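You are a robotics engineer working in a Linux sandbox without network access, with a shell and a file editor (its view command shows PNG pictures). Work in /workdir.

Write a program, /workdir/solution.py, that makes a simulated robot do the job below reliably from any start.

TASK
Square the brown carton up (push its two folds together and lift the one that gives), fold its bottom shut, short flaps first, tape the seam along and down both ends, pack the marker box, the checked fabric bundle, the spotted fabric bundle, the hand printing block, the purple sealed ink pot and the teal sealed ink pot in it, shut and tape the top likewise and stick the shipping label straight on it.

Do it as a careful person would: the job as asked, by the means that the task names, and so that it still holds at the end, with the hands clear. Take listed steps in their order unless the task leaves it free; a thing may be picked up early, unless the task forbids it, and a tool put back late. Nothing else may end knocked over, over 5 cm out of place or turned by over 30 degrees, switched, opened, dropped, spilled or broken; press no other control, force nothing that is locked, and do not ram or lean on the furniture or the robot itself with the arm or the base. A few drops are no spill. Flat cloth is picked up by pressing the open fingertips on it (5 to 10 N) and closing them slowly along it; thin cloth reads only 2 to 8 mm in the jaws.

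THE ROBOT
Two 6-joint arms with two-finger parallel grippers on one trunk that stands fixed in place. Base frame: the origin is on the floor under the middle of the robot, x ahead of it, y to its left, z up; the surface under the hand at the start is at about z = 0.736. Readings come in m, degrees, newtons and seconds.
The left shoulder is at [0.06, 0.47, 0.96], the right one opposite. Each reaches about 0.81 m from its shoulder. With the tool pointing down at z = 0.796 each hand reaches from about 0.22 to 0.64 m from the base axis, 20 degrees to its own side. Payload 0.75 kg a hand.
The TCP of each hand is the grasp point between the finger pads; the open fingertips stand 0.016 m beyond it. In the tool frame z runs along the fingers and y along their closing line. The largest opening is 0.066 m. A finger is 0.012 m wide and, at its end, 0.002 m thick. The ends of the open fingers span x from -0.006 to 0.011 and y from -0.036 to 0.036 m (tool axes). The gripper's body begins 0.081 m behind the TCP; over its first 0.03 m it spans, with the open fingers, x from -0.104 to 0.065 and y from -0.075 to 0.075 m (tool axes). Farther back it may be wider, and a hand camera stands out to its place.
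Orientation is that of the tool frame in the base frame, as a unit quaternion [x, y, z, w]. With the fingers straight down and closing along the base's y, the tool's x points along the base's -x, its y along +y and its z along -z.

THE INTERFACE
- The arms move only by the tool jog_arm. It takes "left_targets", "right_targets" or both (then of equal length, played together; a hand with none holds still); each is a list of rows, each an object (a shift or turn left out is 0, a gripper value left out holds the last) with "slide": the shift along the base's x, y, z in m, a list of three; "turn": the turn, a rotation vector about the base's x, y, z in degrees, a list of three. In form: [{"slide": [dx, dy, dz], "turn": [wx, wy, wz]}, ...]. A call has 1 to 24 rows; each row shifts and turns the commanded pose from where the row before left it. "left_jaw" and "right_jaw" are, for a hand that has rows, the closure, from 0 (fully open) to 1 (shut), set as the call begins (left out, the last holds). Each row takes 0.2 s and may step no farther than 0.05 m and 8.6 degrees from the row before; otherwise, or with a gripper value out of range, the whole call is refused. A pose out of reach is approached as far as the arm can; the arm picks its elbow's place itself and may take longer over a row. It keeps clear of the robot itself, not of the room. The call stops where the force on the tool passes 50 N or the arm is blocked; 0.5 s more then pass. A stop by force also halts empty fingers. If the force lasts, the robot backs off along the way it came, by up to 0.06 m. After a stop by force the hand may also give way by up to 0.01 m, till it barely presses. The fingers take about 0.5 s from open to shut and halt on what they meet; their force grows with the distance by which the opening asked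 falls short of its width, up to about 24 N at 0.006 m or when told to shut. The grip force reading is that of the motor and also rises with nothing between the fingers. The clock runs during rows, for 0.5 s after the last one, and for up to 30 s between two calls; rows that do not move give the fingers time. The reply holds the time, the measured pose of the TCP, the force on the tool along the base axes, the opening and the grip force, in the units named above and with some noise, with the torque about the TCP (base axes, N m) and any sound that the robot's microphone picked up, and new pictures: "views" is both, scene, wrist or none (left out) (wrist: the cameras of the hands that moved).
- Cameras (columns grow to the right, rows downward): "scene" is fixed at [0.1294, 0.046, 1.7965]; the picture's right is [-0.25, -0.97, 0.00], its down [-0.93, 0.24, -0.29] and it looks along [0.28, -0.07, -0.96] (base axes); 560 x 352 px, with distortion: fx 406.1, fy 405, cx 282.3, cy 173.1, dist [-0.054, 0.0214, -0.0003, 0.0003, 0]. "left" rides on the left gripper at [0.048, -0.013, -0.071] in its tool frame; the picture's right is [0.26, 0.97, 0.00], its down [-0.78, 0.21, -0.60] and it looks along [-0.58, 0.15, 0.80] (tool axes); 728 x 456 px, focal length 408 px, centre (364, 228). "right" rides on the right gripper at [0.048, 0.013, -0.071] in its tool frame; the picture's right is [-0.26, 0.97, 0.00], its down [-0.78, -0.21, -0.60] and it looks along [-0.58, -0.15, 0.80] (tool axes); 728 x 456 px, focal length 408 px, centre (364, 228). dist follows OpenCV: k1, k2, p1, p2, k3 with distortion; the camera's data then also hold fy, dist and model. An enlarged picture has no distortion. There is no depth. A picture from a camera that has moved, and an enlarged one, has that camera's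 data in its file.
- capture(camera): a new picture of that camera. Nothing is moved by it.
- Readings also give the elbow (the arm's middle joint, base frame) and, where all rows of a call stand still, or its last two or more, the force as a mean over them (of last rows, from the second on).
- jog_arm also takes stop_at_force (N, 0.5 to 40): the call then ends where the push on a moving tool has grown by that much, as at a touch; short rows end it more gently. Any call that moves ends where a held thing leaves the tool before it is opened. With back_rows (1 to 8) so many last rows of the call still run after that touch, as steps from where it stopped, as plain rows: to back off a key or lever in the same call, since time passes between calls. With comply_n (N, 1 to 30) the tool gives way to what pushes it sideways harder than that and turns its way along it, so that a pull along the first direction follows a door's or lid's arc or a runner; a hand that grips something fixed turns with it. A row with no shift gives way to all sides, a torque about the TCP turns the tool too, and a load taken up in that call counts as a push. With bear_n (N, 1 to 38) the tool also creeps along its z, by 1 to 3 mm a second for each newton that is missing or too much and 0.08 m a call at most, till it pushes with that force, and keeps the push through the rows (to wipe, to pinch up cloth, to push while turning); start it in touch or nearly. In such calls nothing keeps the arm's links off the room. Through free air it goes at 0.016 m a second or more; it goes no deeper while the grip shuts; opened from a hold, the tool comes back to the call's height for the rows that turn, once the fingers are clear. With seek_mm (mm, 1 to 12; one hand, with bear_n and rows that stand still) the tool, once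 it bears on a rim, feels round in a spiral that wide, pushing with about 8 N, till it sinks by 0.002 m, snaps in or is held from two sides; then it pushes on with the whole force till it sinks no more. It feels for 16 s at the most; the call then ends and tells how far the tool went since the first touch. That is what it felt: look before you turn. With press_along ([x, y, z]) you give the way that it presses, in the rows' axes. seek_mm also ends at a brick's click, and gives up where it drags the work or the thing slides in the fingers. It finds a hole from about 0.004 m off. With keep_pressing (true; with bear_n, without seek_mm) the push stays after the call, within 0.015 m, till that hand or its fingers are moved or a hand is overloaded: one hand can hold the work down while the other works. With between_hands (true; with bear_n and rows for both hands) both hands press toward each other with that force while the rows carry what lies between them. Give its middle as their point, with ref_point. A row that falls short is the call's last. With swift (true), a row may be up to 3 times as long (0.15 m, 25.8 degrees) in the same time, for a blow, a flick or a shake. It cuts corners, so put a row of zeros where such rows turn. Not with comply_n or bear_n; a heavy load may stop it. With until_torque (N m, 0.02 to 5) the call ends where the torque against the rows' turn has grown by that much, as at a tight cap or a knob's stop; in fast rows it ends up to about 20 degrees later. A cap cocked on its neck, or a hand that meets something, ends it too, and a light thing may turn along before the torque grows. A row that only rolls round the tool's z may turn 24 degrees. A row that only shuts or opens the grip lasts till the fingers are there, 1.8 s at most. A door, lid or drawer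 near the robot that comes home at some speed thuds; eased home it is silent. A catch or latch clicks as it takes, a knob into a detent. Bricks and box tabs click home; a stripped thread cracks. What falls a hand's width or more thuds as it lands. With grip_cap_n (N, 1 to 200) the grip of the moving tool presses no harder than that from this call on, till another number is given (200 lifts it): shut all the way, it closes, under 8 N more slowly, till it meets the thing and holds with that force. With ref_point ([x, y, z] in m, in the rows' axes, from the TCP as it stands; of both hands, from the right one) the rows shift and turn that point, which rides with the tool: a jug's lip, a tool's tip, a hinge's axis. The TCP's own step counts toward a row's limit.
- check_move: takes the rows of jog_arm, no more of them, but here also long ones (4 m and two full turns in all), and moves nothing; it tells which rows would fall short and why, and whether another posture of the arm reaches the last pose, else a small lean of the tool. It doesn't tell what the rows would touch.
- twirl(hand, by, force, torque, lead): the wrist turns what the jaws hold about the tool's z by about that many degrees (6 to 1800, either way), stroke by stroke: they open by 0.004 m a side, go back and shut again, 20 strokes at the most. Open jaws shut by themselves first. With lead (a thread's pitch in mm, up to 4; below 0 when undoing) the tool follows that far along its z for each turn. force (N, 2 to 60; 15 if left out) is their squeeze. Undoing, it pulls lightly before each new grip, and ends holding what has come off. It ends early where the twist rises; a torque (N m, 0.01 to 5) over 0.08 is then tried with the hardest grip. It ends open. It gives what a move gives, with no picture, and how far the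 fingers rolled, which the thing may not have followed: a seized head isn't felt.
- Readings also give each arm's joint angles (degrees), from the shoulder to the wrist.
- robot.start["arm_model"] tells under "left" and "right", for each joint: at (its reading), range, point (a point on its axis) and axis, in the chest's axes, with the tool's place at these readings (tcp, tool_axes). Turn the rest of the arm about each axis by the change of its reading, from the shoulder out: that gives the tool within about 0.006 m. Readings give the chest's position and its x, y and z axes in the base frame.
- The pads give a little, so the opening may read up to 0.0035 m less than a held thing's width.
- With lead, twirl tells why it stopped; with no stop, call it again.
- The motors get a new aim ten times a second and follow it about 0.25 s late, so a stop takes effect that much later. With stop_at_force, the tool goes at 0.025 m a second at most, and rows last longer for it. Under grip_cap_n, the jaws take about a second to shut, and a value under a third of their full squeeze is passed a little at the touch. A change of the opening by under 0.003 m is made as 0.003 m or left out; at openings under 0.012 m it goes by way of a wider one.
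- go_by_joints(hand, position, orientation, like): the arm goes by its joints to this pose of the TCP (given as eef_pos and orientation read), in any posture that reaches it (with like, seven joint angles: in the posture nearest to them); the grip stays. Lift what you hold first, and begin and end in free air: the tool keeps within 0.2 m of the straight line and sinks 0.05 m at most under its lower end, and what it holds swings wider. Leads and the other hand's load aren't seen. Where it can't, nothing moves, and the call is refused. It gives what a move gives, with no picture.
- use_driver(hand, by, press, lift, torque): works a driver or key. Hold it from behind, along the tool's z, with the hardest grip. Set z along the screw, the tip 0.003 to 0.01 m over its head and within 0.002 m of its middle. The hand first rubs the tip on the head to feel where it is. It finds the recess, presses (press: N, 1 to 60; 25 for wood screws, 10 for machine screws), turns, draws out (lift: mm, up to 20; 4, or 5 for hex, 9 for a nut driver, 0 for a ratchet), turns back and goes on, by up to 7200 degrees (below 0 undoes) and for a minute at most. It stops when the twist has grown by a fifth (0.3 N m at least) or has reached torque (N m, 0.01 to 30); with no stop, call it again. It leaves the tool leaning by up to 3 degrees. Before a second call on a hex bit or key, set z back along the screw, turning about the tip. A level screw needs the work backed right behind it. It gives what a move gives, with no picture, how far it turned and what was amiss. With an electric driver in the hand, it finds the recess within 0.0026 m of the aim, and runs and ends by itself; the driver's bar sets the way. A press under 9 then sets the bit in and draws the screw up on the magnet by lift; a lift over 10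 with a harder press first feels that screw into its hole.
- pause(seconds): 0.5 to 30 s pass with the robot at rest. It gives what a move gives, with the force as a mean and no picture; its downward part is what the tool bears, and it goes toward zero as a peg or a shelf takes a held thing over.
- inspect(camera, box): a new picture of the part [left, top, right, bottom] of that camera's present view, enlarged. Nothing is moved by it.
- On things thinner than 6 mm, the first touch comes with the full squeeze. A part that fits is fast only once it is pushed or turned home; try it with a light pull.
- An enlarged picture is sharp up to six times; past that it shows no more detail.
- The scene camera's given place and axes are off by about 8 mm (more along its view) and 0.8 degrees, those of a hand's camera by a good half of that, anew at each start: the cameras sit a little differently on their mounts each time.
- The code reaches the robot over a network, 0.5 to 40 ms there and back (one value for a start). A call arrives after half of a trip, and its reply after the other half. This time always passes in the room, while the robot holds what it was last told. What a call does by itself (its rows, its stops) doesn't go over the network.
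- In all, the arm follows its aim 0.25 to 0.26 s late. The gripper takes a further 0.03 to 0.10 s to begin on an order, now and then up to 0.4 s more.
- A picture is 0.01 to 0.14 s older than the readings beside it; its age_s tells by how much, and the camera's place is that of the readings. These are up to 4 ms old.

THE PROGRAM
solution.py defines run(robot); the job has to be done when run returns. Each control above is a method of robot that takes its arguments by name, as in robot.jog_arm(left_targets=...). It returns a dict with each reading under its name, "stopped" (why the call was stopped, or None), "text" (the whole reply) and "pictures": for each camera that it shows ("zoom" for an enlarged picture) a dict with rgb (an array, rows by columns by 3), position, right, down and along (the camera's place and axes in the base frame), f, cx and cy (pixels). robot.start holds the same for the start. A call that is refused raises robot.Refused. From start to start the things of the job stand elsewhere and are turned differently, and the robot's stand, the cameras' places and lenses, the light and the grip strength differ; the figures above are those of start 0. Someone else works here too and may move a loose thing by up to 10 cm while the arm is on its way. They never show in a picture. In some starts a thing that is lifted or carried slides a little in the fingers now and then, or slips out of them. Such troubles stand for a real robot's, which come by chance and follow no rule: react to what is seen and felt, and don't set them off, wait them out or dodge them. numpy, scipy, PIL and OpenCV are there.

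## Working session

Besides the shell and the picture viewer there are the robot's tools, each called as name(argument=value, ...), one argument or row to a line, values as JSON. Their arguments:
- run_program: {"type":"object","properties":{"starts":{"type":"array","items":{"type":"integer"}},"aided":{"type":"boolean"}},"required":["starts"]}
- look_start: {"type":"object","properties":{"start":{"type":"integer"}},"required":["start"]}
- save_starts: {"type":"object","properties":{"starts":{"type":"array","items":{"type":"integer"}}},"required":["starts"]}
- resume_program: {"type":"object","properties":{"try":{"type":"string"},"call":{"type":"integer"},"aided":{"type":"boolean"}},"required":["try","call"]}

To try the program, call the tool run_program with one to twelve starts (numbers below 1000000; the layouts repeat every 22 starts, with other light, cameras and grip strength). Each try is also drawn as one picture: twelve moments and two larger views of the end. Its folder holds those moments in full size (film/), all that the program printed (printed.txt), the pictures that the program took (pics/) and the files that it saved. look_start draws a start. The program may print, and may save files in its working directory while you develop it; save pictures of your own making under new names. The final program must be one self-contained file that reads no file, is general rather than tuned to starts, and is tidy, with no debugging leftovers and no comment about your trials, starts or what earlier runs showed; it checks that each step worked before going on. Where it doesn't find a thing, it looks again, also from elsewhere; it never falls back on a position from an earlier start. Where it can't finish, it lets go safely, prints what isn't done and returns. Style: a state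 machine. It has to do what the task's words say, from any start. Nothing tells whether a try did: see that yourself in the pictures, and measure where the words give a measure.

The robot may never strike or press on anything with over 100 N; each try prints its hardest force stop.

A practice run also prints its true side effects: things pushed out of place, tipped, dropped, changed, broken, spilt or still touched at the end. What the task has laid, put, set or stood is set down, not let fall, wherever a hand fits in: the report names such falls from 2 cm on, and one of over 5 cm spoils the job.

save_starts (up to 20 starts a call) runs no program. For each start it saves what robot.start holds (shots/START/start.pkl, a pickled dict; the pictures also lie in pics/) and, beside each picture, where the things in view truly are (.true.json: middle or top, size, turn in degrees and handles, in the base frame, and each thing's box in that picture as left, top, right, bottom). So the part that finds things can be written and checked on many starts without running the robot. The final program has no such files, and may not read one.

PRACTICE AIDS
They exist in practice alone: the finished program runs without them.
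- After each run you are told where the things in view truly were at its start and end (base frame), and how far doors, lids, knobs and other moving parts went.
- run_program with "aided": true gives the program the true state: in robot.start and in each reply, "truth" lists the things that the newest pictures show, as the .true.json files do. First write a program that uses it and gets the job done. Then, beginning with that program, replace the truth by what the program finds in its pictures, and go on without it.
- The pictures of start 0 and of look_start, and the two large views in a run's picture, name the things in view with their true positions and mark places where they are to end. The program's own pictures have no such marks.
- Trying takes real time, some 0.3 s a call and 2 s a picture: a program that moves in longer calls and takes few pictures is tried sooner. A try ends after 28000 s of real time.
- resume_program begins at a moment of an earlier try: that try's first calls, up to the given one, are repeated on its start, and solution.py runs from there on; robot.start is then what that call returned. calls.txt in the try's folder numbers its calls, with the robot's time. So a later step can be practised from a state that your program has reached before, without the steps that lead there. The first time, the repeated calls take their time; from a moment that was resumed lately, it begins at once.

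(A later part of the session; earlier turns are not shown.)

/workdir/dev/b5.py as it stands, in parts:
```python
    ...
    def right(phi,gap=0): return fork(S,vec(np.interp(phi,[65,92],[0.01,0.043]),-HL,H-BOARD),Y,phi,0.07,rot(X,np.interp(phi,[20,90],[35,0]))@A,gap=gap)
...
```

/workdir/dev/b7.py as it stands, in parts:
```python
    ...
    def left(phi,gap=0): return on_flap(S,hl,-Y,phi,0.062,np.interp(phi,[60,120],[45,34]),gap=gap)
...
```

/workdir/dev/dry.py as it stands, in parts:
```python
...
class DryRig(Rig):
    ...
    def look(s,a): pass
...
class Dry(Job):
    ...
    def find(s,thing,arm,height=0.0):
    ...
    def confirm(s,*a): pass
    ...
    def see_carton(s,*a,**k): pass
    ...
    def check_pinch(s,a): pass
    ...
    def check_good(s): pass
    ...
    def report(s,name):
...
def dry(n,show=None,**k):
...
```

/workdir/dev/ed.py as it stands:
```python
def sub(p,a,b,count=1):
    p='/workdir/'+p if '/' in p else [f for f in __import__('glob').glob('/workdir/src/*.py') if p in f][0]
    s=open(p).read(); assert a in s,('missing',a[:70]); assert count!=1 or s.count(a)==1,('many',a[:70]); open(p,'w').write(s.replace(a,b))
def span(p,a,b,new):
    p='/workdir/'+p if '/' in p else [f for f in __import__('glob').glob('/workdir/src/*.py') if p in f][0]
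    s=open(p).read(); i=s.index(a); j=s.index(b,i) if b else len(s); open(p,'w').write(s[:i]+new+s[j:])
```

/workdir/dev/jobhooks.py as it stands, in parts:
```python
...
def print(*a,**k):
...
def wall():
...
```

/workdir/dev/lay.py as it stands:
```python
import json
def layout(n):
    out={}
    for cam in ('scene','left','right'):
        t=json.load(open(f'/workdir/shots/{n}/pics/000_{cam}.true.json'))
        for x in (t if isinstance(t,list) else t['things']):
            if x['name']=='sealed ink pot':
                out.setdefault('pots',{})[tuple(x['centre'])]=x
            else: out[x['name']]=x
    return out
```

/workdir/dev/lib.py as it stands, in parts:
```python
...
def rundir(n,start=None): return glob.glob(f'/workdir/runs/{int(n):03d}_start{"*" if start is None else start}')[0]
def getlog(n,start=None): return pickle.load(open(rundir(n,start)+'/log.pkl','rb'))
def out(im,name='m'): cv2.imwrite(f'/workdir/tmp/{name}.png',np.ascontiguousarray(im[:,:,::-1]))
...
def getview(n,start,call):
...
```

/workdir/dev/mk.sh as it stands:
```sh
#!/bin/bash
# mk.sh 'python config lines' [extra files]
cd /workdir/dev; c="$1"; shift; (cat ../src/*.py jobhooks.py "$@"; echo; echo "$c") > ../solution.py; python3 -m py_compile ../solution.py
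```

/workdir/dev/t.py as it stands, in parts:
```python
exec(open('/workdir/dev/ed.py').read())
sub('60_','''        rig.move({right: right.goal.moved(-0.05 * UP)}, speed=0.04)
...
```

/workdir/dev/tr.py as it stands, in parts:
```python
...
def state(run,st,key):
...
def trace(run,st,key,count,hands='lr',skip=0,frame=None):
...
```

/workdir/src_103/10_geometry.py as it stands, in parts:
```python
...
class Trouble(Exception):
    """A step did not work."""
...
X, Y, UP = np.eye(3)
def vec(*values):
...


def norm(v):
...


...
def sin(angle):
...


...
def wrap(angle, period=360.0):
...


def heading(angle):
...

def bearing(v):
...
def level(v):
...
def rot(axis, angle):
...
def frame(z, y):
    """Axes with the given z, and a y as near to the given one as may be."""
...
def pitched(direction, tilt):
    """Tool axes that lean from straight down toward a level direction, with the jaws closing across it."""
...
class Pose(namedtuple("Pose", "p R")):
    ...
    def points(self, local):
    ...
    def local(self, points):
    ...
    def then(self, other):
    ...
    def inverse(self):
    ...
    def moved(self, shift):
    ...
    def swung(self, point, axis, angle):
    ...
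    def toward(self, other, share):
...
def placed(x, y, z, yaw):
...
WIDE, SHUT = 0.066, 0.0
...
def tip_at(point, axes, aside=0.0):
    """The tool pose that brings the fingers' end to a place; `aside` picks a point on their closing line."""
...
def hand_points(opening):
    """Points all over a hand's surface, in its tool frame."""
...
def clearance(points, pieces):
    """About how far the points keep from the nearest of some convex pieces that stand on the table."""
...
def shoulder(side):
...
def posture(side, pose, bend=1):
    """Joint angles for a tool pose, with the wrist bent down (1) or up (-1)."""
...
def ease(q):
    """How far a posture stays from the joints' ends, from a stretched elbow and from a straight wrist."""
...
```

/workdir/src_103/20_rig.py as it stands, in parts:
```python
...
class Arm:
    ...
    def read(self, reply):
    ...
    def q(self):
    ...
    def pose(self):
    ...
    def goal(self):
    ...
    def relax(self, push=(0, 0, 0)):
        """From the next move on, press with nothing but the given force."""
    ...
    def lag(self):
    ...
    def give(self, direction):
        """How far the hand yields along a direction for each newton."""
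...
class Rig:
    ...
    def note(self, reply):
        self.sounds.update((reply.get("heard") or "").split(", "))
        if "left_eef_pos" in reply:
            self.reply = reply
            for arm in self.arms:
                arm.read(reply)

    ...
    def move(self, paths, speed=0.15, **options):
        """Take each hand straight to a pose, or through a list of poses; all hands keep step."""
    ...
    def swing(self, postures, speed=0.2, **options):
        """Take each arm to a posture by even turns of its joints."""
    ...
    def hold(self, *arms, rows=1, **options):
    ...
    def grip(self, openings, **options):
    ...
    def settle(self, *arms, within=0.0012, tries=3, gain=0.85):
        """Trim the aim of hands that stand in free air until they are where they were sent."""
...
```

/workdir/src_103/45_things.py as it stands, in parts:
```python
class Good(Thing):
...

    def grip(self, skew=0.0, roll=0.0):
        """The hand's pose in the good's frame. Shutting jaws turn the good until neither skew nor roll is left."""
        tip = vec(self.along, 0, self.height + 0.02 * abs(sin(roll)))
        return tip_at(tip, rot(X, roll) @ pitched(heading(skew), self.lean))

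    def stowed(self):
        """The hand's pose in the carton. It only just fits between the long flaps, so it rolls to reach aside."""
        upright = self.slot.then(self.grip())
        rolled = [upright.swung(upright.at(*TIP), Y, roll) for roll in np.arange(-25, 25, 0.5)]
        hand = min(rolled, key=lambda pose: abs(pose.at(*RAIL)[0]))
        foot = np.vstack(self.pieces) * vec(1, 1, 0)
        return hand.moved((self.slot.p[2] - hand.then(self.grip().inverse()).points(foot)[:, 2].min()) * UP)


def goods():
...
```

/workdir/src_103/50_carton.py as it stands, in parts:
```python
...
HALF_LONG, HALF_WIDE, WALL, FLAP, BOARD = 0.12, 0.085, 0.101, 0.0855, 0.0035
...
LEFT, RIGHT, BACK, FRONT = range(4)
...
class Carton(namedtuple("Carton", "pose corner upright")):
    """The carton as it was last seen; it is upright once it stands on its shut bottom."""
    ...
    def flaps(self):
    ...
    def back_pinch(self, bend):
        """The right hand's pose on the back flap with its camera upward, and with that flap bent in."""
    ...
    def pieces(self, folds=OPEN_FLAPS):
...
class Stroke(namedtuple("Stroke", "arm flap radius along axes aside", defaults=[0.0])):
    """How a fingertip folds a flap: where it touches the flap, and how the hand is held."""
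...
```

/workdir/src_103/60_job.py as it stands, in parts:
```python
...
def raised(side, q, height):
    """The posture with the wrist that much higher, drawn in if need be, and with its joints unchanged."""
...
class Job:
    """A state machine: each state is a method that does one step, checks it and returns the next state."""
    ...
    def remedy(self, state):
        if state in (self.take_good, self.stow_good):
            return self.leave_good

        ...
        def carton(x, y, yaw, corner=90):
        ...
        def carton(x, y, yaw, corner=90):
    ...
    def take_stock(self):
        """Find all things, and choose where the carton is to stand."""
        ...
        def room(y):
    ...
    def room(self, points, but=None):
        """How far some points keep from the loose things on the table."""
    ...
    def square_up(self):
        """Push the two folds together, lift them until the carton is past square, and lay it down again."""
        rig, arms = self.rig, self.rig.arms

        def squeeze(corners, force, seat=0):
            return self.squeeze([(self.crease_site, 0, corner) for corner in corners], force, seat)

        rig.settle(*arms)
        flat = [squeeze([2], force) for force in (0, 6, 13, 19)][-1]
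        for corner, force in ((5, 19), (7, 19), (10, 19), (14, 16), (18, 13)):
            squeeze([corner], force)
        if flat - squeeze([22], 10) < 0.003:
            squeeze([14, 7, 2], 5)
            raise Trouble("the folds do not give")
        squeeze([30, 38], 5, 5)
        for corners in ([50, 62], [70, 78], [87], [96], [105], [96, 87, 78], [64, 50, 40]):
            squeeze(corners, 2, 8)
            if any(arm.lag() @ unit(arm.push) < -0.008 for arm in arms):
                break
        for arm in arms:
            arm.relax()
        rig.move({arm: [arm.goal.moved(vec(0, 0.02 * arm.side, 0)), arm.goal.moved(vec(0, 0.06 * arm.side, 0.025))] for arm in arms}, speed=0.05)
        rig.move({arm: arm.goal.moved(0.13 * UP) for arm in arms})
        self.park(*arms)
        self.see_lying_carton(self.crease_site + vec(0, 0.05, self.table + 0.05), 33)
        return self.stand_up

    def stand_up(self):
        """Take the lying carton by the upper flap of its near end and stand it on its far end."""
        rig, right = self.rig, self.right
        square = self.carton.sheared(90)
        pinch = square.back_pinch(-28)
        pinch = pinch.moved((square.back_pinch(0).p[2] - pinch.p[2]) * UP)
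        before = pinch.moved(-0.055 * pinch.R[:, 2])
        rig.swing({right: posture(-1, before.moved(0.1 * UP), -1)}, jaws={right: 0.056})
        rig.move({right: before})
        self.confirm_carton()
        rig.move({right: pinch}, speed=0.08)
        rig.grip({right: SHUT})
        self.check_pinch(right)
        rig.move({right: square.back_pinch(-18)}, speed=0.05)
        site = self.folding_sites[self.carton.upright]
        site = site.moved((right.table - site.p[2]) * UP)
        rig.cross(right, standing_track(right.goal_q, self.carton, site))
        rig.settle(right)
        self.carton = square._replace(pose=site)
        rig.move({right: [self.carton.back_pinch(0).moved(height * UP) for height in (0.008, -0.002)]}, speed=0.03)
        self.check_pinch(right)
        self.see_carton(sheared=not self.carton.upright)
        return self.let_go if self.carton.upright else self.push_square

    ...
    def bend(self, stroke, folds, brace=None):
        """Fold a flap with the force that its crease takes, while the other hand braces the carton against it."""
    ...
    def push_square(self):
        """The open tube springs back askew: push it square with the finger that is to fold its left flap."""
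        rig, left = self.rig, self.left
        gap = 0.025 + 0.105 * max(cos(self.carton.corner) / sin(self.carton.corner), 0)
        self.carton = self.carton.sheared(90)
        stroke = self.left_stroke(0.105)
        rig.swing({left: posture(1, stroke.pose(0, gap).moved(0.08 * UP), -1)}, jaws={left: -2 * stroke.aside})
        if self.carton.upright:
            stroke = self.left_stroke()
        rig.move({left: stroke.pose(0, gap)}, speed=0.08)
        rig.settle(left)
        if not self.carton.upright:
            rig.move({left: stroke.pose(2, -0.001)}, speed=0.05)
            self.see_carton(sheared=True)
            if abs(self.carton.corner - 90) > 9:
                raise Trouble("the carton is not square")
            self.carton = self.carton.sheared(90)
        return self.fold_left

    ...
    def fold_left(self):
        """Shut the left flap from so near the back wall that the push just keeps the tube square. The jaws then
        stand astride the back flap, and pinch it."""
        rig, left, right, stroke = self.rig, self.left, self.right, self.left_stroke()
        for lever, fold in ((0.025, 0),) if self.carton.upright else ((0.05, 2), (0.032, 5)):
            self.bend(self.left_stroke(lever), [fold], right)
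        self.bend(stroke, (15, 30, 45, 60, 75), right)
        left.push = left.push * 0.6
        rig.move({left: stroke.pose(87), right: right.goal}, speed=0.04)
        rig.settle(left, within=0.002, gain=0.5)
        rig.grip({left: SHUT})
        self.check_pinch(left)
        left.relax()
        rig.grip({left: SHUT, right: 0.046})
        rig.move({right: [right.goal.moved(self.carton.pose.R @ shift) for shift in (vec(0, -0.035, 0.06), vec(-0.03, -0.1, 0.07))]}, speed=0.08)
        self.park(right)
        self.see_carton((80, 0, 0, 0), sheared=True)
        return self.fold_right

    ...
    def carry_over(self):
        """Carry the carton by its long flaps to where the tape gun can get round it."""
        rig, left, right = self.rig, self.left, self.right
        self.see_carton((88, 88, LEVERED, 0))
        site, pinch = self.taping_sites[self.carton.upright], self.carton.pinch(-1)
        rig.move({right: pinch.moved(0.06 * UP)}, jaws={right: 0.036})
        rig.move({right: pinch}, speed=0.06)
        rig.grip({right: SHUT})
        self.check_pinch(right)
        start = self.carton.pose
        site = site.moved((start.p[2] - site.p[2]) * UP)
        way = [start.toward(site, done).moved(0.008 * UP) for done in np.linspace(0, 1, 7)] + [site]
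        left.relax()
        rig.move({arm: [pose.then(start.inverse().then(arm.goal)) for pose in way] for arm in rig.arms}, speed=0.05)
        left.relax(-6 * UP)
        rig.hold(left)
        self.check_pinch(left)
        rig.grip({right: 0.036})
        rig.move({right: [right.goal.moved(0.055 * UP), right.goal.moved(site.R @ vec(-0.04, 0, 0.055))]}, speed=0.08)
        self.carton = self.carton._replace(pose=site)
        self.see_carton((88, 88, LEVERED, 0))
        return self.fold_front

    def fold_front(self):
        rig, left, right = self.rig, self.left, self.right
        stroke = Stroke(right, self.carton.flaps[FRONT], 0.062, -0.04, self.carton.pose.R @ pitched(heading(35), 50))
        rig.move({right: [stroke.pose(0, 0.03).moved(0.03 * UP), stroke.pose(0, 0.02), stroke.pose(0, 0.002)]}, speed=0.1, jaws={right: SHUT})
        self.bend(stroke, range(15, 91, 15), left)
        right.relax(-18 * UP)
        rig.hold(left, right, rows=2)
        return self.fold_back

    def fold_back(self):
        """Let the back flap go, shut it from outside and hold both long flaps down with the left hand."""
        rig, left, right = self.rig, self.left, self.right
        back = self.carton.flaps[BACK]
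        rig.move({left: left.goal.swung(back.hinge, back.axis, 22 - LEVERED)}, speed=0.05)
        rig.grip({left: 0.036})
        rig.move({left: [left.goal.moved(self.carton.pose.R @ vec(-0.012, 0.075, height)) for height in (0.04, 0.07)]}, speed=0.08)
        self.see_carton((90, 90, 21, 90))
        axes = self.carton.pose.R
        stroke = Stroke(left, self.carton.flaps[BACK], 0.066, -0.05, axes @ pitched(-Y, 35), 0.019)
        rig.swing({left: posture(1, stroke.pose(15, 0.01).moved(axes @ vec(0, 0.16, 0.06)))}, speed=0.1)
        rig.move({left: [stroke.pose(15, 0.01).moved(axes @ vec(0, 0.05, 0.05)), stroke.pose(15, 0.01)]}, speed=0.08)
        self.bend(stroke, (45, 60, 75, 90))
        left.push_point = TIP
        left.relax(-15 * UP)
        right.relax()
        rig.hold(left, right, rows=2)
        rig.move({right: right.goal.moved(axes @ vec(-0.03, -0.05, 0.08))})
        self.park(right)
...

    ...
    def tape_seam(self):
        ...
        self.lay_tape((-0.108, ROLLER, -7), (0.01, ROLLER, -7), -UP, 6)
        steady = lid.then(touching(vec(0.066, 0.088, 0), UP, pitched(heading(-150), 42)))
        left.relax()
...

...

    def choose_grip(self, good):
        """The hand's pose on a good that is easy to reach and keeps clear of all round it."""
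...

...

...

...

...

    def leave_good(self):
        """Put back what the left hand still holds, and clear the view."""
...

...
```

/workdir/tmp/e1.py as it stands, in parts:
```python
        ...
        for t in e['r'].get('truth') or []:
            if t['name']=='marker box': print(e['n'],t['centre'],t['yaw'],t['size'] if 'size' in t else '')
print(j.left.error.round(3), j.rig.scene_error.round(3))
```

```bash
cd /workdir && cat > tmp/e3.py <<'E'
exec(open('/workdir/dev/dry.py').read())
for n in range(20):
    j=Dry(n)
    j.take_stock(); j.carton=Carton(j.folding_sites[1],90,True); o=f'{n:2d}'
    g=j.goods[0]
    for roll in (0,4,8,12,16):
        res=[]
        for t in (0,180):
          for s in (1,-1):
            P=g.pose.then(placed(0,0,0,t)).then(g.grip(0,s*roll)); q=posture(1,P); res.append((ease(q),q[1],q[2],j.room(P.points(hand_points(0.06)),g)*1000,s,wrap(g.pose.yaw+t)))
        o+=' | e%3.0f q1 %2.0f q2 %2.0f c%3.0f s%2d'%max(res)[:5]
    print(o,round(max(res)[5]))
E
python3 tmp/e3.py; grep -l "has been moved" runs/*/dev.txt | head -20; python3 - <<'E'
exec(open('/workdir/dev/lib.py').read())
v=getview(102,6,344); v2=getview(102,6,349); out(np.hstack([cv2.resize(v.rgb,(728,456)),v2.rgb]))
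E
```

```text
 0 | e  2 q1 60 q2 54 c 16 s 1 | e  6 q1 56 q2 61 c 14 s 1 | e  8 q1 54 q2 67 c 11 s 1 | e 11 q1 51 q2 72 c  8 s 1 | e 13 q1 49 q2 77 c  5 s 1 -94
 1 | e  5 q1 57 q2 60 c 15 s 1 | e  8 q1 54 q2 66 c 13 s 1 | e 10 q1 52 q2 71 c 11 s 1 | e 13 q1 49 q2 76 c  8 s 1 | e 14 q1 48 q2 81 c  5 s 1 -89
 2 | e -0 q1 62 q2 50 c 15 s 1 | e  4 q1 58 q2 57 c 13 s 1 | e  7 q1 55 q2 63 c 10 s 1 | e  9 q1 53 q2 69 c  7 s 1 | e 11 q1 51 q2 74 c  5 s 1 -91
 3 | e-30 q1 80 q2 12 c 74 s 1 | e-30 q1 80 q2 12 c 69 s 1 | e-16 q1 73 q2 26 c 63 s 1 | e -4 q1 66 q2 40 c 57 s 1 | e -0 q1 62 q2 48 c 51 s 1 -104
 4 | e 15 q1 47 q2 83 c 29 s 1 | e 17 q1 45 q2 87 c 29 s 1 | e 19 q1 43 q2 90 c 28 s 1 | e 15 q1 41 q2 94 c 27 s 1 | e 10 q1 40 q2 97 c 26 s 1 -74
 5 | e -8 q1 70 q2 34 c 15 s 1 | e -2 q1 64 q2 45 c 13 s 1 | e  1 q1 61 q2 53 c 11 s 1 | e  5 q1 57 q2 60 c  8 s 1 | e  7 q1 55 q2 65 c  5 s 1 -95
 6 | e-30 q1 81 q2 12 c 15 s 1 | e-30 q1 81 q2 12 c 13 s 1 | e -9 q1 70 q2 33 c 11 s 1 | e -3 q1 65 q2 44 c  8 s 1 | e  1 q1 61 q2 52 c  5 s 1 -99
 7 | e-11 q1 71 q2 31 c 16 s 1 | e -3 q1 65 q2 43 c 14 s 1 | e  1 q1 61 q2 51 c 11 s 1 | e  4 q1 58 q2 58 c  8 s 1 | e  7 q1 55 q2 64 c  5 s 1 -97
 8 | e 12 q1 50 q2 73 c 15 s 1 | e 15 q1 47 q2 78 c 13 s 1 | e 17 q1 45 q2 82 c 11 s 1 | e 19 q1 43 q2 87 c  8 s 1 | e 20 q1 42 q2 91 c  5 s 1 -88
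 9 | e-30 q1 81 q2 12 c 31 s 1 | e-30 q1 81 q2 12 c 28 s 1 | e-30 q1 81 q2 12 c 25 s 1 | e-11 q1 72 q2 31 c 23 s 1 | e -4 q1 66 q2 42 c 19 s 1 -106
10 | e-30 q1 81 q2 12 c 30 s 1 | e-21 q1 76 q2 21 c 26 s 1 | e -6 q1 68 q2 38 c 22 s 1 | e -1 q1 63 q2 47 c 19 s 1 | e  2 q1 60 q2 55 c 15 s 1 -102
11 | e -6 q1 68 q2 37 c 29 s 1 | e -2 q1 64 q2 47 c 29 s 1 | e  2 q1 60 q2 54 c 28 s 1 | e  5 q1 57 q2 60 c 27 s 1 | e  7 q1 55 q2 65 c 26 s 1 -88
12 | e-18 q1 75 q2 24 c 13 s 1 | e -5 q1 67 q2 39 c 12 s-1 | e -1 q1 63 q2 48 c 11 s-1 | e  3 q1 59 q2 56 c  9 s-1 | e  6 q1 56 q2 62 c  9 s-1 63
13 | e -5 q1 67 q2 39 c 14 s 1 | e -0 q1 62 q2 48 c 14 s-1 | e  3 q1 59 q2 55 c 13 s-1 | e  6 q1 56 q2 61 c 12 s-1 | e  9 q1 53 q2 66 c 11 s-1 55
14 | e  6 q1 56 q2 64 c 33 s 1 | e  9 q1 53 q2 69 c 32 s 1 | e 11 q1 51 q2 74 c 30 s 1 | e 14 q1 48 q2 79 c 27 s 1 | e 15 q1 47 q2 83 c 24 s 1 -90
15 | e-30 q1 81 q2 12 c 16 s 1 | e-30 q1 81 q2 12 c 14 s 1 | e-30 q1 81 q2 12 c 11 s 1 | e-16 q1 74 q2 26 c  8 s 1 | e -5 q1 67 q2 39 c  5 s 1 -100
16 | e -7 q1 69 q2 35 c 15 s 1 | e -2 q1 64 q2 45 c 13 s 1 | e  2 q1 60 q2 53 c 10 s 1 | e  5 q1 57 q2 60 c  7 s 1 | e  7 q1 55 q2 66 c  4 s 1 -96
17 | e-30 q1 81 q2 12 c 13 s 1 | e-12 q1 72 q2 30 c 10 s 1 | e -4 q1 66 q2 42 c  8 s 1 | e -0 q1 62 q2 50 c  6 s 1 | e  3 q1 59 q2 56 c  3 s 1 -85
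18 | e-30 q1 81 q2 12 c 16 s 1 | e-17 q1 74 q2 25 c 14 s 1 | e -5 q1 67 q2 39 c 11 s 1 | e -1 q1 63 q2 48 c  8 s 1 | e  3 q1 59 q2 56 c  5 s 1 -99
19 | e  1 q1 61 q2 50 c 16 s 1 | e  4 q1 58 q2 57 c 14 s 1 | e  7 q1 55 q2 63 c 11 s 1 | e 10 q1 52 q2 69 c  8 s 1 | e 12 q1 50 q2 74 c  5 s 1 -93
runs/089_start1/dev.txt
runs/091_start1/dev.txt
runs/098_start13/dev.txt
```

View /workdir/tmp/m.png

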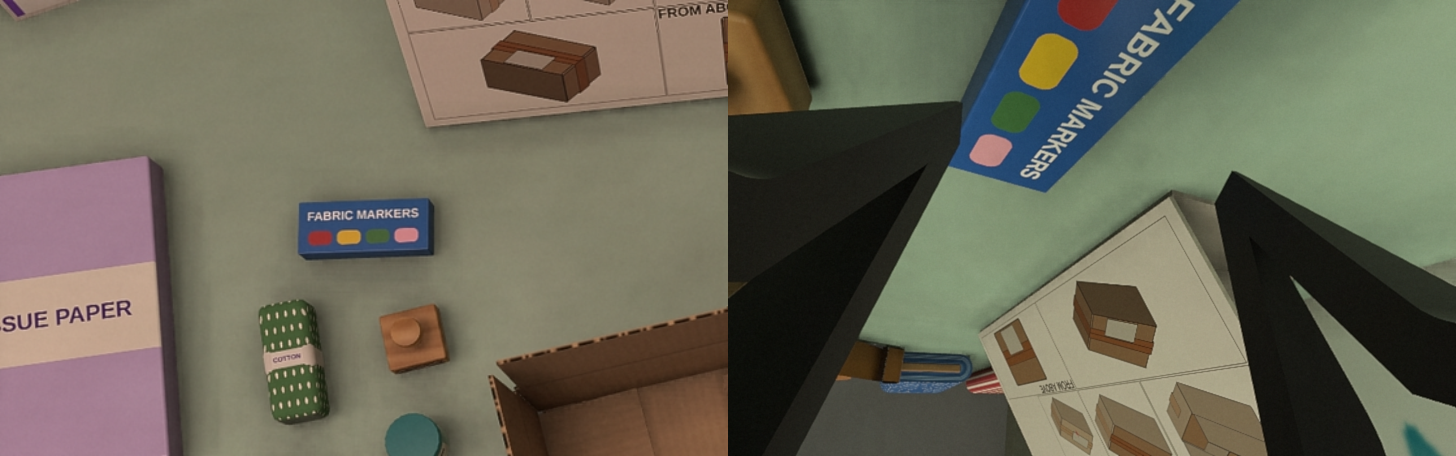

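```bash
cd /workdir && cat > dev/sway.py <<'E'
exec(open('/workdir/dev/cv.py').read())
# sway.py run key0 key1 every starts...
a=sys.argv; run=int(a[1])
for st in map(int,a[5:]):
    j=state(run,st,a[2]); S=j.carton.pose
    try: end=state(run,st,a[3]).n
    except Exception: end=9999
    marks={}
    for l in open(rundir(run,st)+'/dev.txt'):
        if l.startswith('=='): marks[int(l.split()[1])]=l.split()[2]
    o=f'## {st}'; p0=None; last=None
    for e in getlog(run,st):
        if not j.n<=e['n']<=end: continue
        T=e['r'].get('truth') or []; c=[t for t in T if t['name']=='brown carton']
        if e['n'] in marks: o+=f"\n {marks[e['n']]}:"
        if not c: continue
        c=c[0]; yaw=wrap(c['yaw']-90-S.yaw,180); p=S.local(c['centre']); p=p-np.sign(p[0])*heading(yaw)*(HALF_WIDE+BOARD/2)
        fl={t['name'].split()[2][0]+t['name'].split()[3][0]:t['now'] for t in T if 'flap' in t['name']}
        cur=np.r_[p[:2]*1000,yaw,fl.get('ft',0),fl.get('bt',0)]
        if last is None or np.abs(cur-last).max()>float(a[4]): o+=f" {e['n']}({cur[0]:.0f},{cur[1]:.0f},{cur[2]:.0f}° f{cur[3]:.0f} b{cur[4]:.0f})"; last=cur
    print(o)
E
python3 dev/sway.py 102 fold_back put_gun_back 3.5 3 6 11 13; grep -B3 -A3 "has been moved" runs/091_start1/dev.txt | cut -c1-200; python3 - <<'E'
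exec(open('/workdir/dev/lib.py').read())
last=None
for e in getlog(91,1):
    for t in e['r'].get('truth') or []:
        if t['name']=='marker box' and (last is None or norm(np.subtract(t['centre'],last))>0.03): last=t['centre']; print(e['n'],t['centre'],t['yaw'],e['r']['left_eef_pos'] if 'left_eef_pos' in e['r'] else '')
E
```

```text
## 3
 fold_back: 167(-2,1,2° f0 b0) 169(-9,1,2° f0 b0) 172(-7,0,2° f9 b0) 175(-6,1,2° f0 b0) 176(-16,0,2° f0 b0) 180(-10,-0,2° f0 b0)
 take_gun: 183(-9,1,2° f11 b0) 189(-9,1,2° f0 b0)
 tape_near_end:
 tape_seam: 235(-5,0,2° f0 b0)
 tape_far_end:
 put_gun_back:
## 6
 fold_back: 172(4,-6,1° f0 b0) 174(-6,-5,2° f0 b0) 177(-4,-4,2° f6 b0) 180(-4,-5,2° f0 b0) 181(-16,-6,2° f0 b0)
 take_gun: 189(-14,-6,2° f12 b0) 190(-14,-6,2° f0 b0)
 tape_near_end:
 tape_seam: 236(-11,-6,2° f0 b0)
 tape_far_end: 267(-7,-8,3° f0 b0)
 put_gun_back:
## 11
 fold_back: 164(-8,-3,0° f0 b0) 166(-6,-6,1° f0 b0) 169(-6,-6,1° f4 b0) 172(-6,-6,1° f0 b0) 173(-17,-6,1° f0 b0)
 take_gun: 190(-13,-6,1° f0 b0)
 tape_near_end:
 tape_seam: 223(-6,-6,1° f0 b0)
 tape_far_end:
 put_gun_back:
## 13
 fold_back: 171(1,-6,6° f0 b0) 180(-16,-7,7° f0 b0) 181(-24,-8,7° f0 b0) 184(-18,-7,7° f0 b0)
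 take_gun:
 tape_near_end:
 tape_seam:
 tape_far_end: 264(-8,-10,11° f0 b0) 265(17,-20,21° f0 b0)
 put_gun_back:
== 580 take_good6 t=713 k=0.72
      card 0.75 table 0.035   581  seen [ 0.389 -0.006] 2 th 90/None err [-173.   -9.    1.] -0.2 t90 
    purple ink pot scene err [-62. -29.] -44 hand err [-53. -19.] -43 share 0.00
take_good: the purple ink pot has been moved
== 590 leave_good2 t=722 k=0.72
== 592 take_good7 t=730 k=0.72
      card 0.80 table 0.009   593  seen [ 0.29  -0.026] 10 th 90/None err [-171.  -34.    1.] 0.8 t90 rt-3
488 [0.427, -0.062, 0.751] -87.0 
586 [0.374, -0.062, 0.766] -74.0 [0.3525, -0.0761, 0.7979]
591 [0.34, -0.074, 0.751] -76.0 [0.3414, -0.0714, 0.9651]
```

```bash
cd /workdir && python3 - <<'E'
exec(open('/workdir/dev/cv.py').read())
for r in (88,89,90):
  last=None
  for e in getlog(r,1):
    for t in e['r'].get('truth') or []:
        if t['name']=='marker box' and (last is None or norm(np.subtract(t['centre'],last))>0.05) and t['centre'][2]<0.76: last=t['centre']; print(r,e['n'],t['centre'],t['yaw'],e['r'].get('left_eef_pos'),round(norm(level(np.array(last)-shoulder(1))),3))
trace(102,13,'tape_far_end',9,'lr')
j=state(102,13,'tape_far_end'); print(j.carton.pose.p,j.carton.pose.yaw,j.gun_in_hand.p)
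j=state(102,4,'fold_back'); print(j.right.give(j.carton.pose.R[:,0]),j.left.give(j.carton.pose.R[:,0]))
E
grep -il "someone\|moved by" runs/*/printed.txt runs/*/calls.txt | head
```

```text
88 311 [0.611, 0.305, 0.744] -89.0 [0.24, 0.514, 1.0993] 0.575
89 383 [0.611, 0.305, 0.744] -89.0 None 0.575
89 416 [0.586, 0.396, 0.744] -90.0 [0.6101, 0.3327, 0.8032] 0.531
90 422 [0.586, 0.396, 0.744] -90.0 [0.61, 0.3321, 0.8011] 0.531
90 452 [0.426, -0.062, 0.751] -86.0 [0.4214, -0.0332, 0.7698] 0.646
261 | l tip 68 88 193 e 2 0 1 rot 0 0 0 push 0 0 -16 F -1 -6 -23 op 0.0 | r tip 23 248 318 e 0 2 3 rot 2 -1 0 push 0 0 0 F 9 7 5 op 22.6 
262 | l tip 68 88 193 e 2 0 1 rot 0 0 0 push 0 0 -16 F -1 -7 -23 op 0.0 | r tip 22 260 298 e -1 2 3 rot 1 -1 0 push 0 0 0 F 9 8 3 op 22.6 
263 | l tip 68 88 193 e 2 0 1 rot 0 0 0 push 0 0 -16 F -2 -6 -23 op 0.0 | r tip 22 259 294 e -1 1 0 rot 0 0 0 push 0 0 0 F 13 11 5 op 22.6 
264 | l tip 70 87 193 e 4 -1 1 rot 0 0 1 push 0 0 -16 F -1 -5 -22 op 0.0 | r tip 23 254 291 e 0 5 -4 rot 0 0 1 push 0 -5 0 F -15 -18 4 op 22.6 rip
265 | l tip 74 85 193 e 8 -3 1 rot 0 0 1 push 0 0 -16 F -2 -5 -22 op 0.0 | r tip 25 241 283 e 2 -8 -2 rot -1 1 0 push 0 -5 -1 F 0 -5 -1 op 22.2 
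266 | l tip 74 85 193 e 8 -3 1 rot 0 0 1 push 0 0 -16 F -1 -6 -21 op 0.0 | r tip 26 241 275 e 3 -8 -2 rot -1 1 0 push 0 -5 -1 F 1 -5 -1 op 22.2 
267 | l tip 74 85 193 e 8 -3 1 rot 0 0 1 push 0 0 -16 F -2 -5 -20 op 0.0 | r tip 26 241 266 e 3 -9 -2 rot -1 1 -1 push 0 -5 -1 F 0 -6 -1 op 22.2 
268 | l tip 74 85 193 e 8 -3 1 rot 0 0 1 push 0 0 -16 F -2 -6 -21 op 0.0 | r tip 25 206 297 e 2 -3 -3 rot -1 0 0 push 0 -2 0 F -16 -12 4 op 22.2 
269 | l tip 74 85 193 e 8 -3 1 rot 0 0 1 push 0 0 -16 F 0 -6 -21 op 0.0 | r tip 24 188 377 e 1 -1 -3 rot -1 0 0 push 0 0 0 F -4 -2 10 op 22.2 
[ 0.446  -0.0984  0.742 ] 51.11145519253192 [-0.1304 -0.034   0.113 ]
0.0005827112445914972 0.00677745962580709
```

```bash
cd /workdir && cat > tmp/ed1.py <<'E'
exec(open('/workdir/dev/ed.py').read())
sub('60_','''([50, 62], [70, 78], [87], [96], [105], [96, 87, 78], [64, 50, 40])''','''([50, 62], [70, 78], [86], [93], [86, 78], [64, 50, 40])''')
sub('60_','lift them until the carton is past square','lift them until the carton is square')
sub('60_','''self.table + 0.05), 33)''','''self.table + 0.05), 30)''')
sub('60_','''        rig.grip({right: SHUT})
        self.check_pinch(right)
        rig.move({right: square.back_pinch(-18)}, speed=0.05)
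''','''        rig.grip({right: SHUT})
        rig.move({right: square.back_pinch(-18)}, speed=0.05)
        self.check_pinch(right)
''')
sub('60_','''for height in (0.008, -0.002)]}, speed=0.03)
''','''for height in (0.008, -0.002)]}, speed=0.03)
        rig.move({right: self.carton.back_pinch(-3).moved(max(-right.lag()[2], 0) * UP)}, speed=0.03)
''')
sub('60_','if abs(self.carton.corner - 90) > 9:','if not 70 < self.carton.corner < 100:')
sub('60_','stroke.pose(87), right','stroke.pose(90), right')
span('60_','    def fold_front(self):','    def fold_back(self):','''    def fold_front(self):
        """Shut the front flap with one finger; the other one then backs the front wall."""
        rig, left, right = self.rig, self.left, self.right
        stroke = Stroke(right, self.carton.flaps[FRONT], 0.055, -0.04, self.carton.pose.R @ rot(Y, -20) @ pitched(Y, 30), -WIDE / 2)
        rig.move({right: [stroke.pose(0, 0.03).moved(0.04 * UP), stroke.pose(0, 0.02), stroke.pose(0, 0.002)]}, speed=0.1, jaws={right: WIDE})
        self.bend(stroke, range(15, 91, 15), left)
        right.relax(-15 * UP)
        rig.hold(left, right, rows=2)
        return self.fold_back

''')
sub('60_','vec(0.066, 0.088, 0)','vec(0.058, 0.03, 0)')
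span('60_','    def choose_grip(self, good):','    def leave_good(self):','''    def best_grip(self, good, pose, grips):
        """Of some grips on a good at a pose, the hand's pose that is easiest and keeps clear, and its merit."""
        hand, carton = hand_points(good.gape), [np.vstack(self.carton.pieces())]

        def merit(grip):
            q, points = posture(1, grip), grip.points(hand)
            if ease(q) < -20:
                return -200
            room = min(self.room(points, good), clearance(points, carton) - 0.006, 0.004)
            return min(ease(q), 3) + 1500 * room - 25 * abs(grip.R[2, 1]) - 0.01 * abs(q[5] + 40)

        best = max((pose.then(placed(0, 0, 0, turn)).then(grip) for grip in grips for turn in range(0, 360, good.period)), key=merit)
        return best, merit(best)

    def grip_good(self, grip):
        rig, left, good = self.rig, self.left, self.goods[0]
        self.pick, over = grip, posture(1, grip.moved(0.045 * UP))
        rig.swing({left: raised(1, over, 0.17)}, jaws={left: good.gape})
        rig.swing({left: over})
        rig.settle(left)
        self.confirm(good, rig.look(left))
        rig.move({left: grip}, speed=0.05)
        rig.settle(left, within=0.002, tries=1)
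        rig.grip({left: SHUT}, grip_cap_n=10)

    def take_good(self):
        rig, left, good = self.rig, self.left, self.goods[0]
        self.see_carton()
        self.find(good, left)
        grip = self.best_grip(good, good.pose, good.square_grips)[0]
        if ease(posture(1, grip)) < -2:
            return self.draw_good_near
        self.grip_good(grip)
        self.check_good()
        rig.move({left: grip.moved(0.045 * UP)}, speed=0.05)
        self.check_good()
        rig.swing({left: raised(1, left.goal_q, 0.19)}, speed=0.12)
        return self.stow_good

    def draw_good_near(self):
        """Take a good that lies too far off for a square grip any way at all, and slide it to a better place."""
        rig, left, good = self.rig, self.left, self.goods[0]
        grip, start = self.best_grip(good, good.pose, good.far_grips)[0], good.pose
        body = np.array(list(itertools.product(*np.linspace(good.low, good.high, 5).T)))
        home = bearing(shoulder(1) - start.p)

        def hand(pose):
            return pose.then(start.inverse().then(grip))

        def merit(pose):
            swept = np.vstack([start.toward(pose, done).points(body) for done in (0.5, 1)])
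            room = min(self.room(swept, good), clearance(swept, [np.vstack(self.carton.pieces())]), 0.008)
            return (self.best_grip(good, pose, [good.grip()])[1] + self.best_grip(good, pose, [start.inverse().then(grip)])[1]
                    + 1000 * room - 40 * norm(pose.p - start.p) - 0.02 * abs(wrap(pose.yaw - start.yaw)))

        shifts = [np.zeros(3)] + [length * heading(home + aside) for length in (0.025, 0.05, 0.08) for aside in (-50, 0, 50)]
        end = max((start.swung(start.p, UP, turn).moved(shift) for shift in shifts for turn in range(-45, 46, 15)), key=merit)
        self.grip_good(grip)
        rig.move({left: [hand(start.toward(end, done)).moved(0.002 * (done < 1) * UP) for done in (0, 0.33, 0.67, 1)]}, speed=0.04)
        self.withdraw(left)
        self.find(good, left)
        if norm(good.pose.p - start.p) < 0.01 and abs(wrap(good.pose.yaw - start.yaw, good.period)) < 8:
            raise Trouble(f"the {good.name} cannot be drawn nearer")
        return self.take_good

''')
sub('60_','if state in (self.take_good, self.stow_good):','if state in (self.take_good, self.draw_good_near, self.stow_good):')
span('45_','    def grip(self, skew','    def stowed(self):','''    def grip(self, roll=0.0):
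        """The hand's pose in the good's frame."""
        return tip_at(vec(self.along, 0, self.height + 0.02 * abs(sin(roll))), rot(X, roll) @ pitched(X, self.lean))

    @property
    def square_grips(self):
        return [self.grip(roll) for roll in ((0, 4, -4, 8, -8) if self.period > 15 else (0,))]

    @property
    def far_grips(self):
        """Grips that reach farther, as they lean more and may sit askew."""
        along = -0.025 if self.period == 180 else self.along
        return [tip_at(vec(along, 0, self.height + 0.02 * abs(sin(roll))), rot(heading(skew), roll) @ pitched(heading(skew), 34))
                for skew in ((0, 10, -10, 18, -18) if self.period > 15 else (0,)) for roll in (0, 5, -5, 10, -10, 14, -14)]

''')
E
python3 tmp/ed1.py && cat > tmp/e4.py <<'E'
exec(open('/workdir/dev/dry.py').read())
class D2(Dry):
    def grip_good(s,g):
        Job.grip_good(s,g); s.g0=g
    def withdraw(s,*a):
        if s.goods:
            g=s.goods[0]; new=s.left.goal.then(s.g0.inverse().then(g.pose)); L=g.pose.inverse().then(s.g0)
            print('   drawn',g.name[:4],'skew %.0f roll %.0f e %.0f'%(wrap(bearing(L.R[:,1])-90,g.period),math.degrees(math.asin(L.R[2,1])),ease(posture(1,s.g0))),((new.p-g.pose.p)*1000).round(),round(wrap(new.yaw-g.pose.yaw)),'c %.0f %.0f'%tuple(1000*s.room(P.points(hand_points(g.gape)),g) for P in (s.g0,s.left.goal))); g.pose=new
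        Job.withdraw(s,*a)
for n in (3,6,9,12,15,17,13,11):
    t=time.time(); j=D2(n); state=j.take_stock
    while state:
        name=state.__name__
        try: state=state()
        except Trouble as e: print(n,name,'TROUBLE',e); state=None
        r=j.report(name)
        if name=='draw_good_near' or n in(13,3) and name in('fold_front','tape_seam'): print(n,r)
    print(n,round(time.time()-t,1))
E
python3 tmp/e4.py
```

```text
3 fold_front     t=134 | L q2 108 q4 -48 rng 47 jump 0 | R q2 80 q4 65 rng 31 jump 6
3 tape_seam      t=218 | L q2 73 q4 35 rng 38 jump 7 | R q2 62 q4 8 rng 4 jump 8
   drawn mark skew 18 roll 14 e 3 [-21. -14.  -0.] 30 c 48 18
3 draw_good_near t=371 | L q2 48 q4 20 rng 11 jump 5
3 fold_front     t=653 | L q2 110 q4 -50 rng 37 jump 0 | R q2 89 q4 56 rng 33 jump 5
3 tape_seam      t=736 | L q2 81 q4 21 rng 32 jump 7 | R q2 76 q4 8 rng 10 jump 7
3 1.4
   drawn mark skew 18 roll 5 e -1 [-0.  0.  0.] 45 c 1 5
6 draw_good_near t=375 | L q2 48 q4 18 rng 7 jump 5
6 1.4
   drawn mark skew 18 roll 14 e 1 [ 0.  0. -0.] 45 c 9 8
9 draw_good_near t=375 | L q2 48 q4 14 rng 9 jump 7
9 1.4
12 1.1
   drawn mark skew 18 roll 10 e -3 [ 0. -0. -0.] 45 c -1 3
15 draw_good_near t=375 | L q2 48 q4 18 rng 5 jump 6
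15 1.4
   drawn mark skew 18 roll -0 e -1 [ 0. -0.  0.] 45 c 6 14
17 draw_good_near t=376 | L q2 48 q4 19 rng 7 jump 6
17 1.4
13 fold_front     t=134 | L q2 101 q4 -42 rng 44 jump 0 | R q2 80 q4 65 rng 31 jump 6
13 tape_seam      t=218 | L q2 53 q4 40 rng 27 jump 7 | R q2 62 q4 8 rng 4 jump 8
13 fold_front     t=631 | L q2 108 q4 -46 rng 36 jump 0 | R q2 85 q4 57 rng 35 jump 6
13 tape_seam      t=716 | L q2 71 q4 24 rng 27 jump 7 | R q2 71 q4 8 rng 9 jump 7
13 1.1
11 1.1
```

```bash
cd /workdir && python3 - <<'E'
exec(open('/workdir/dev/lib.py').read());exec(open('/workdir/dev/lay.py').read())
names=Counter()
for n in range(20): names.update(k for k in layout(n) if 'carton' not in k)
print(names)
for k,t in layout(6).items():
    if k!='pots' and 'size' in t: print(k,t['centre'],t['size'],t['yaw'])
E
bash dev/mk.sh "SNAPS=('fold_front','fold_back','tape_far_end'); STOP=None"
```

```text
Counter({'marker box': 20, 'checked fabric bundle': 20, 'spotted fabric bundle': 20, 'hand printing block': 20, 'pots': 20, 'shipping label': 20, 'tissue paper pack': 5})
brown carton [0.458, 0.027, 0.739] [0.24, 0.101, 0.004] -95.0
marker box [0.652, 0.235, 0.747] [0.11, 0.045, 0.02] -99.0Traceback (most recent call last):
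  File "<stdin>", line 6, in <module>
KeyError: 'centre'
```

```bash
cd /workdir && python3 - <<'E'
exec(open('/workdir/dev/lib.py').read());exec(open('/workdir/dev/lay.py').read())
for n in range(20):
    l=layout(n)
    if 'tissue paper pack' in l: t=l['tissue paper pack']; print(n,t['centre'],t['size'],t['yaw'],l['marker box']['centre'],l['spotted fabric bundle']['centre'],l['checked fabric bundle']['centre'])
E
```

```text
0 [0.555, 0.531, 0.751] [0.18, 0.26, 0.03] -88.0 [0.609, 0.271, 0.746] [0.499, 0.336, 0.752] [0.354, 0.337, 0.752]
1 [0.536, 0.56, 0.749] [0.18, 0.26, 0.03] -83.0 [0.611, 0.305, 0.744] [0.496, 0.361, 0.75] [0.352, 0.35, 0.75]
2 [0.557, 0.553, 0.749] [0.18, 0.26, 0.03] -85.0 [0.626, 0.296, 0.744] [0.513, 0.355, 0.75] [0.368, 0.347, 0.75]
14 [0.519, 0.576, 0.745] [0.18, 0.26, 0.03] -83.0 [0.598, 0.288, 0.74] [0.456, 0.374, 0.746] [0.323, 0.401, 0.746]
16 [0.587, 0.525, 0.748] [0.18, 0.26, 0.03] -90.0 [0.633, 0.264, 0.743] [0.526, 0.332, 0.749] [0.381, 0.337, 0.749]
```

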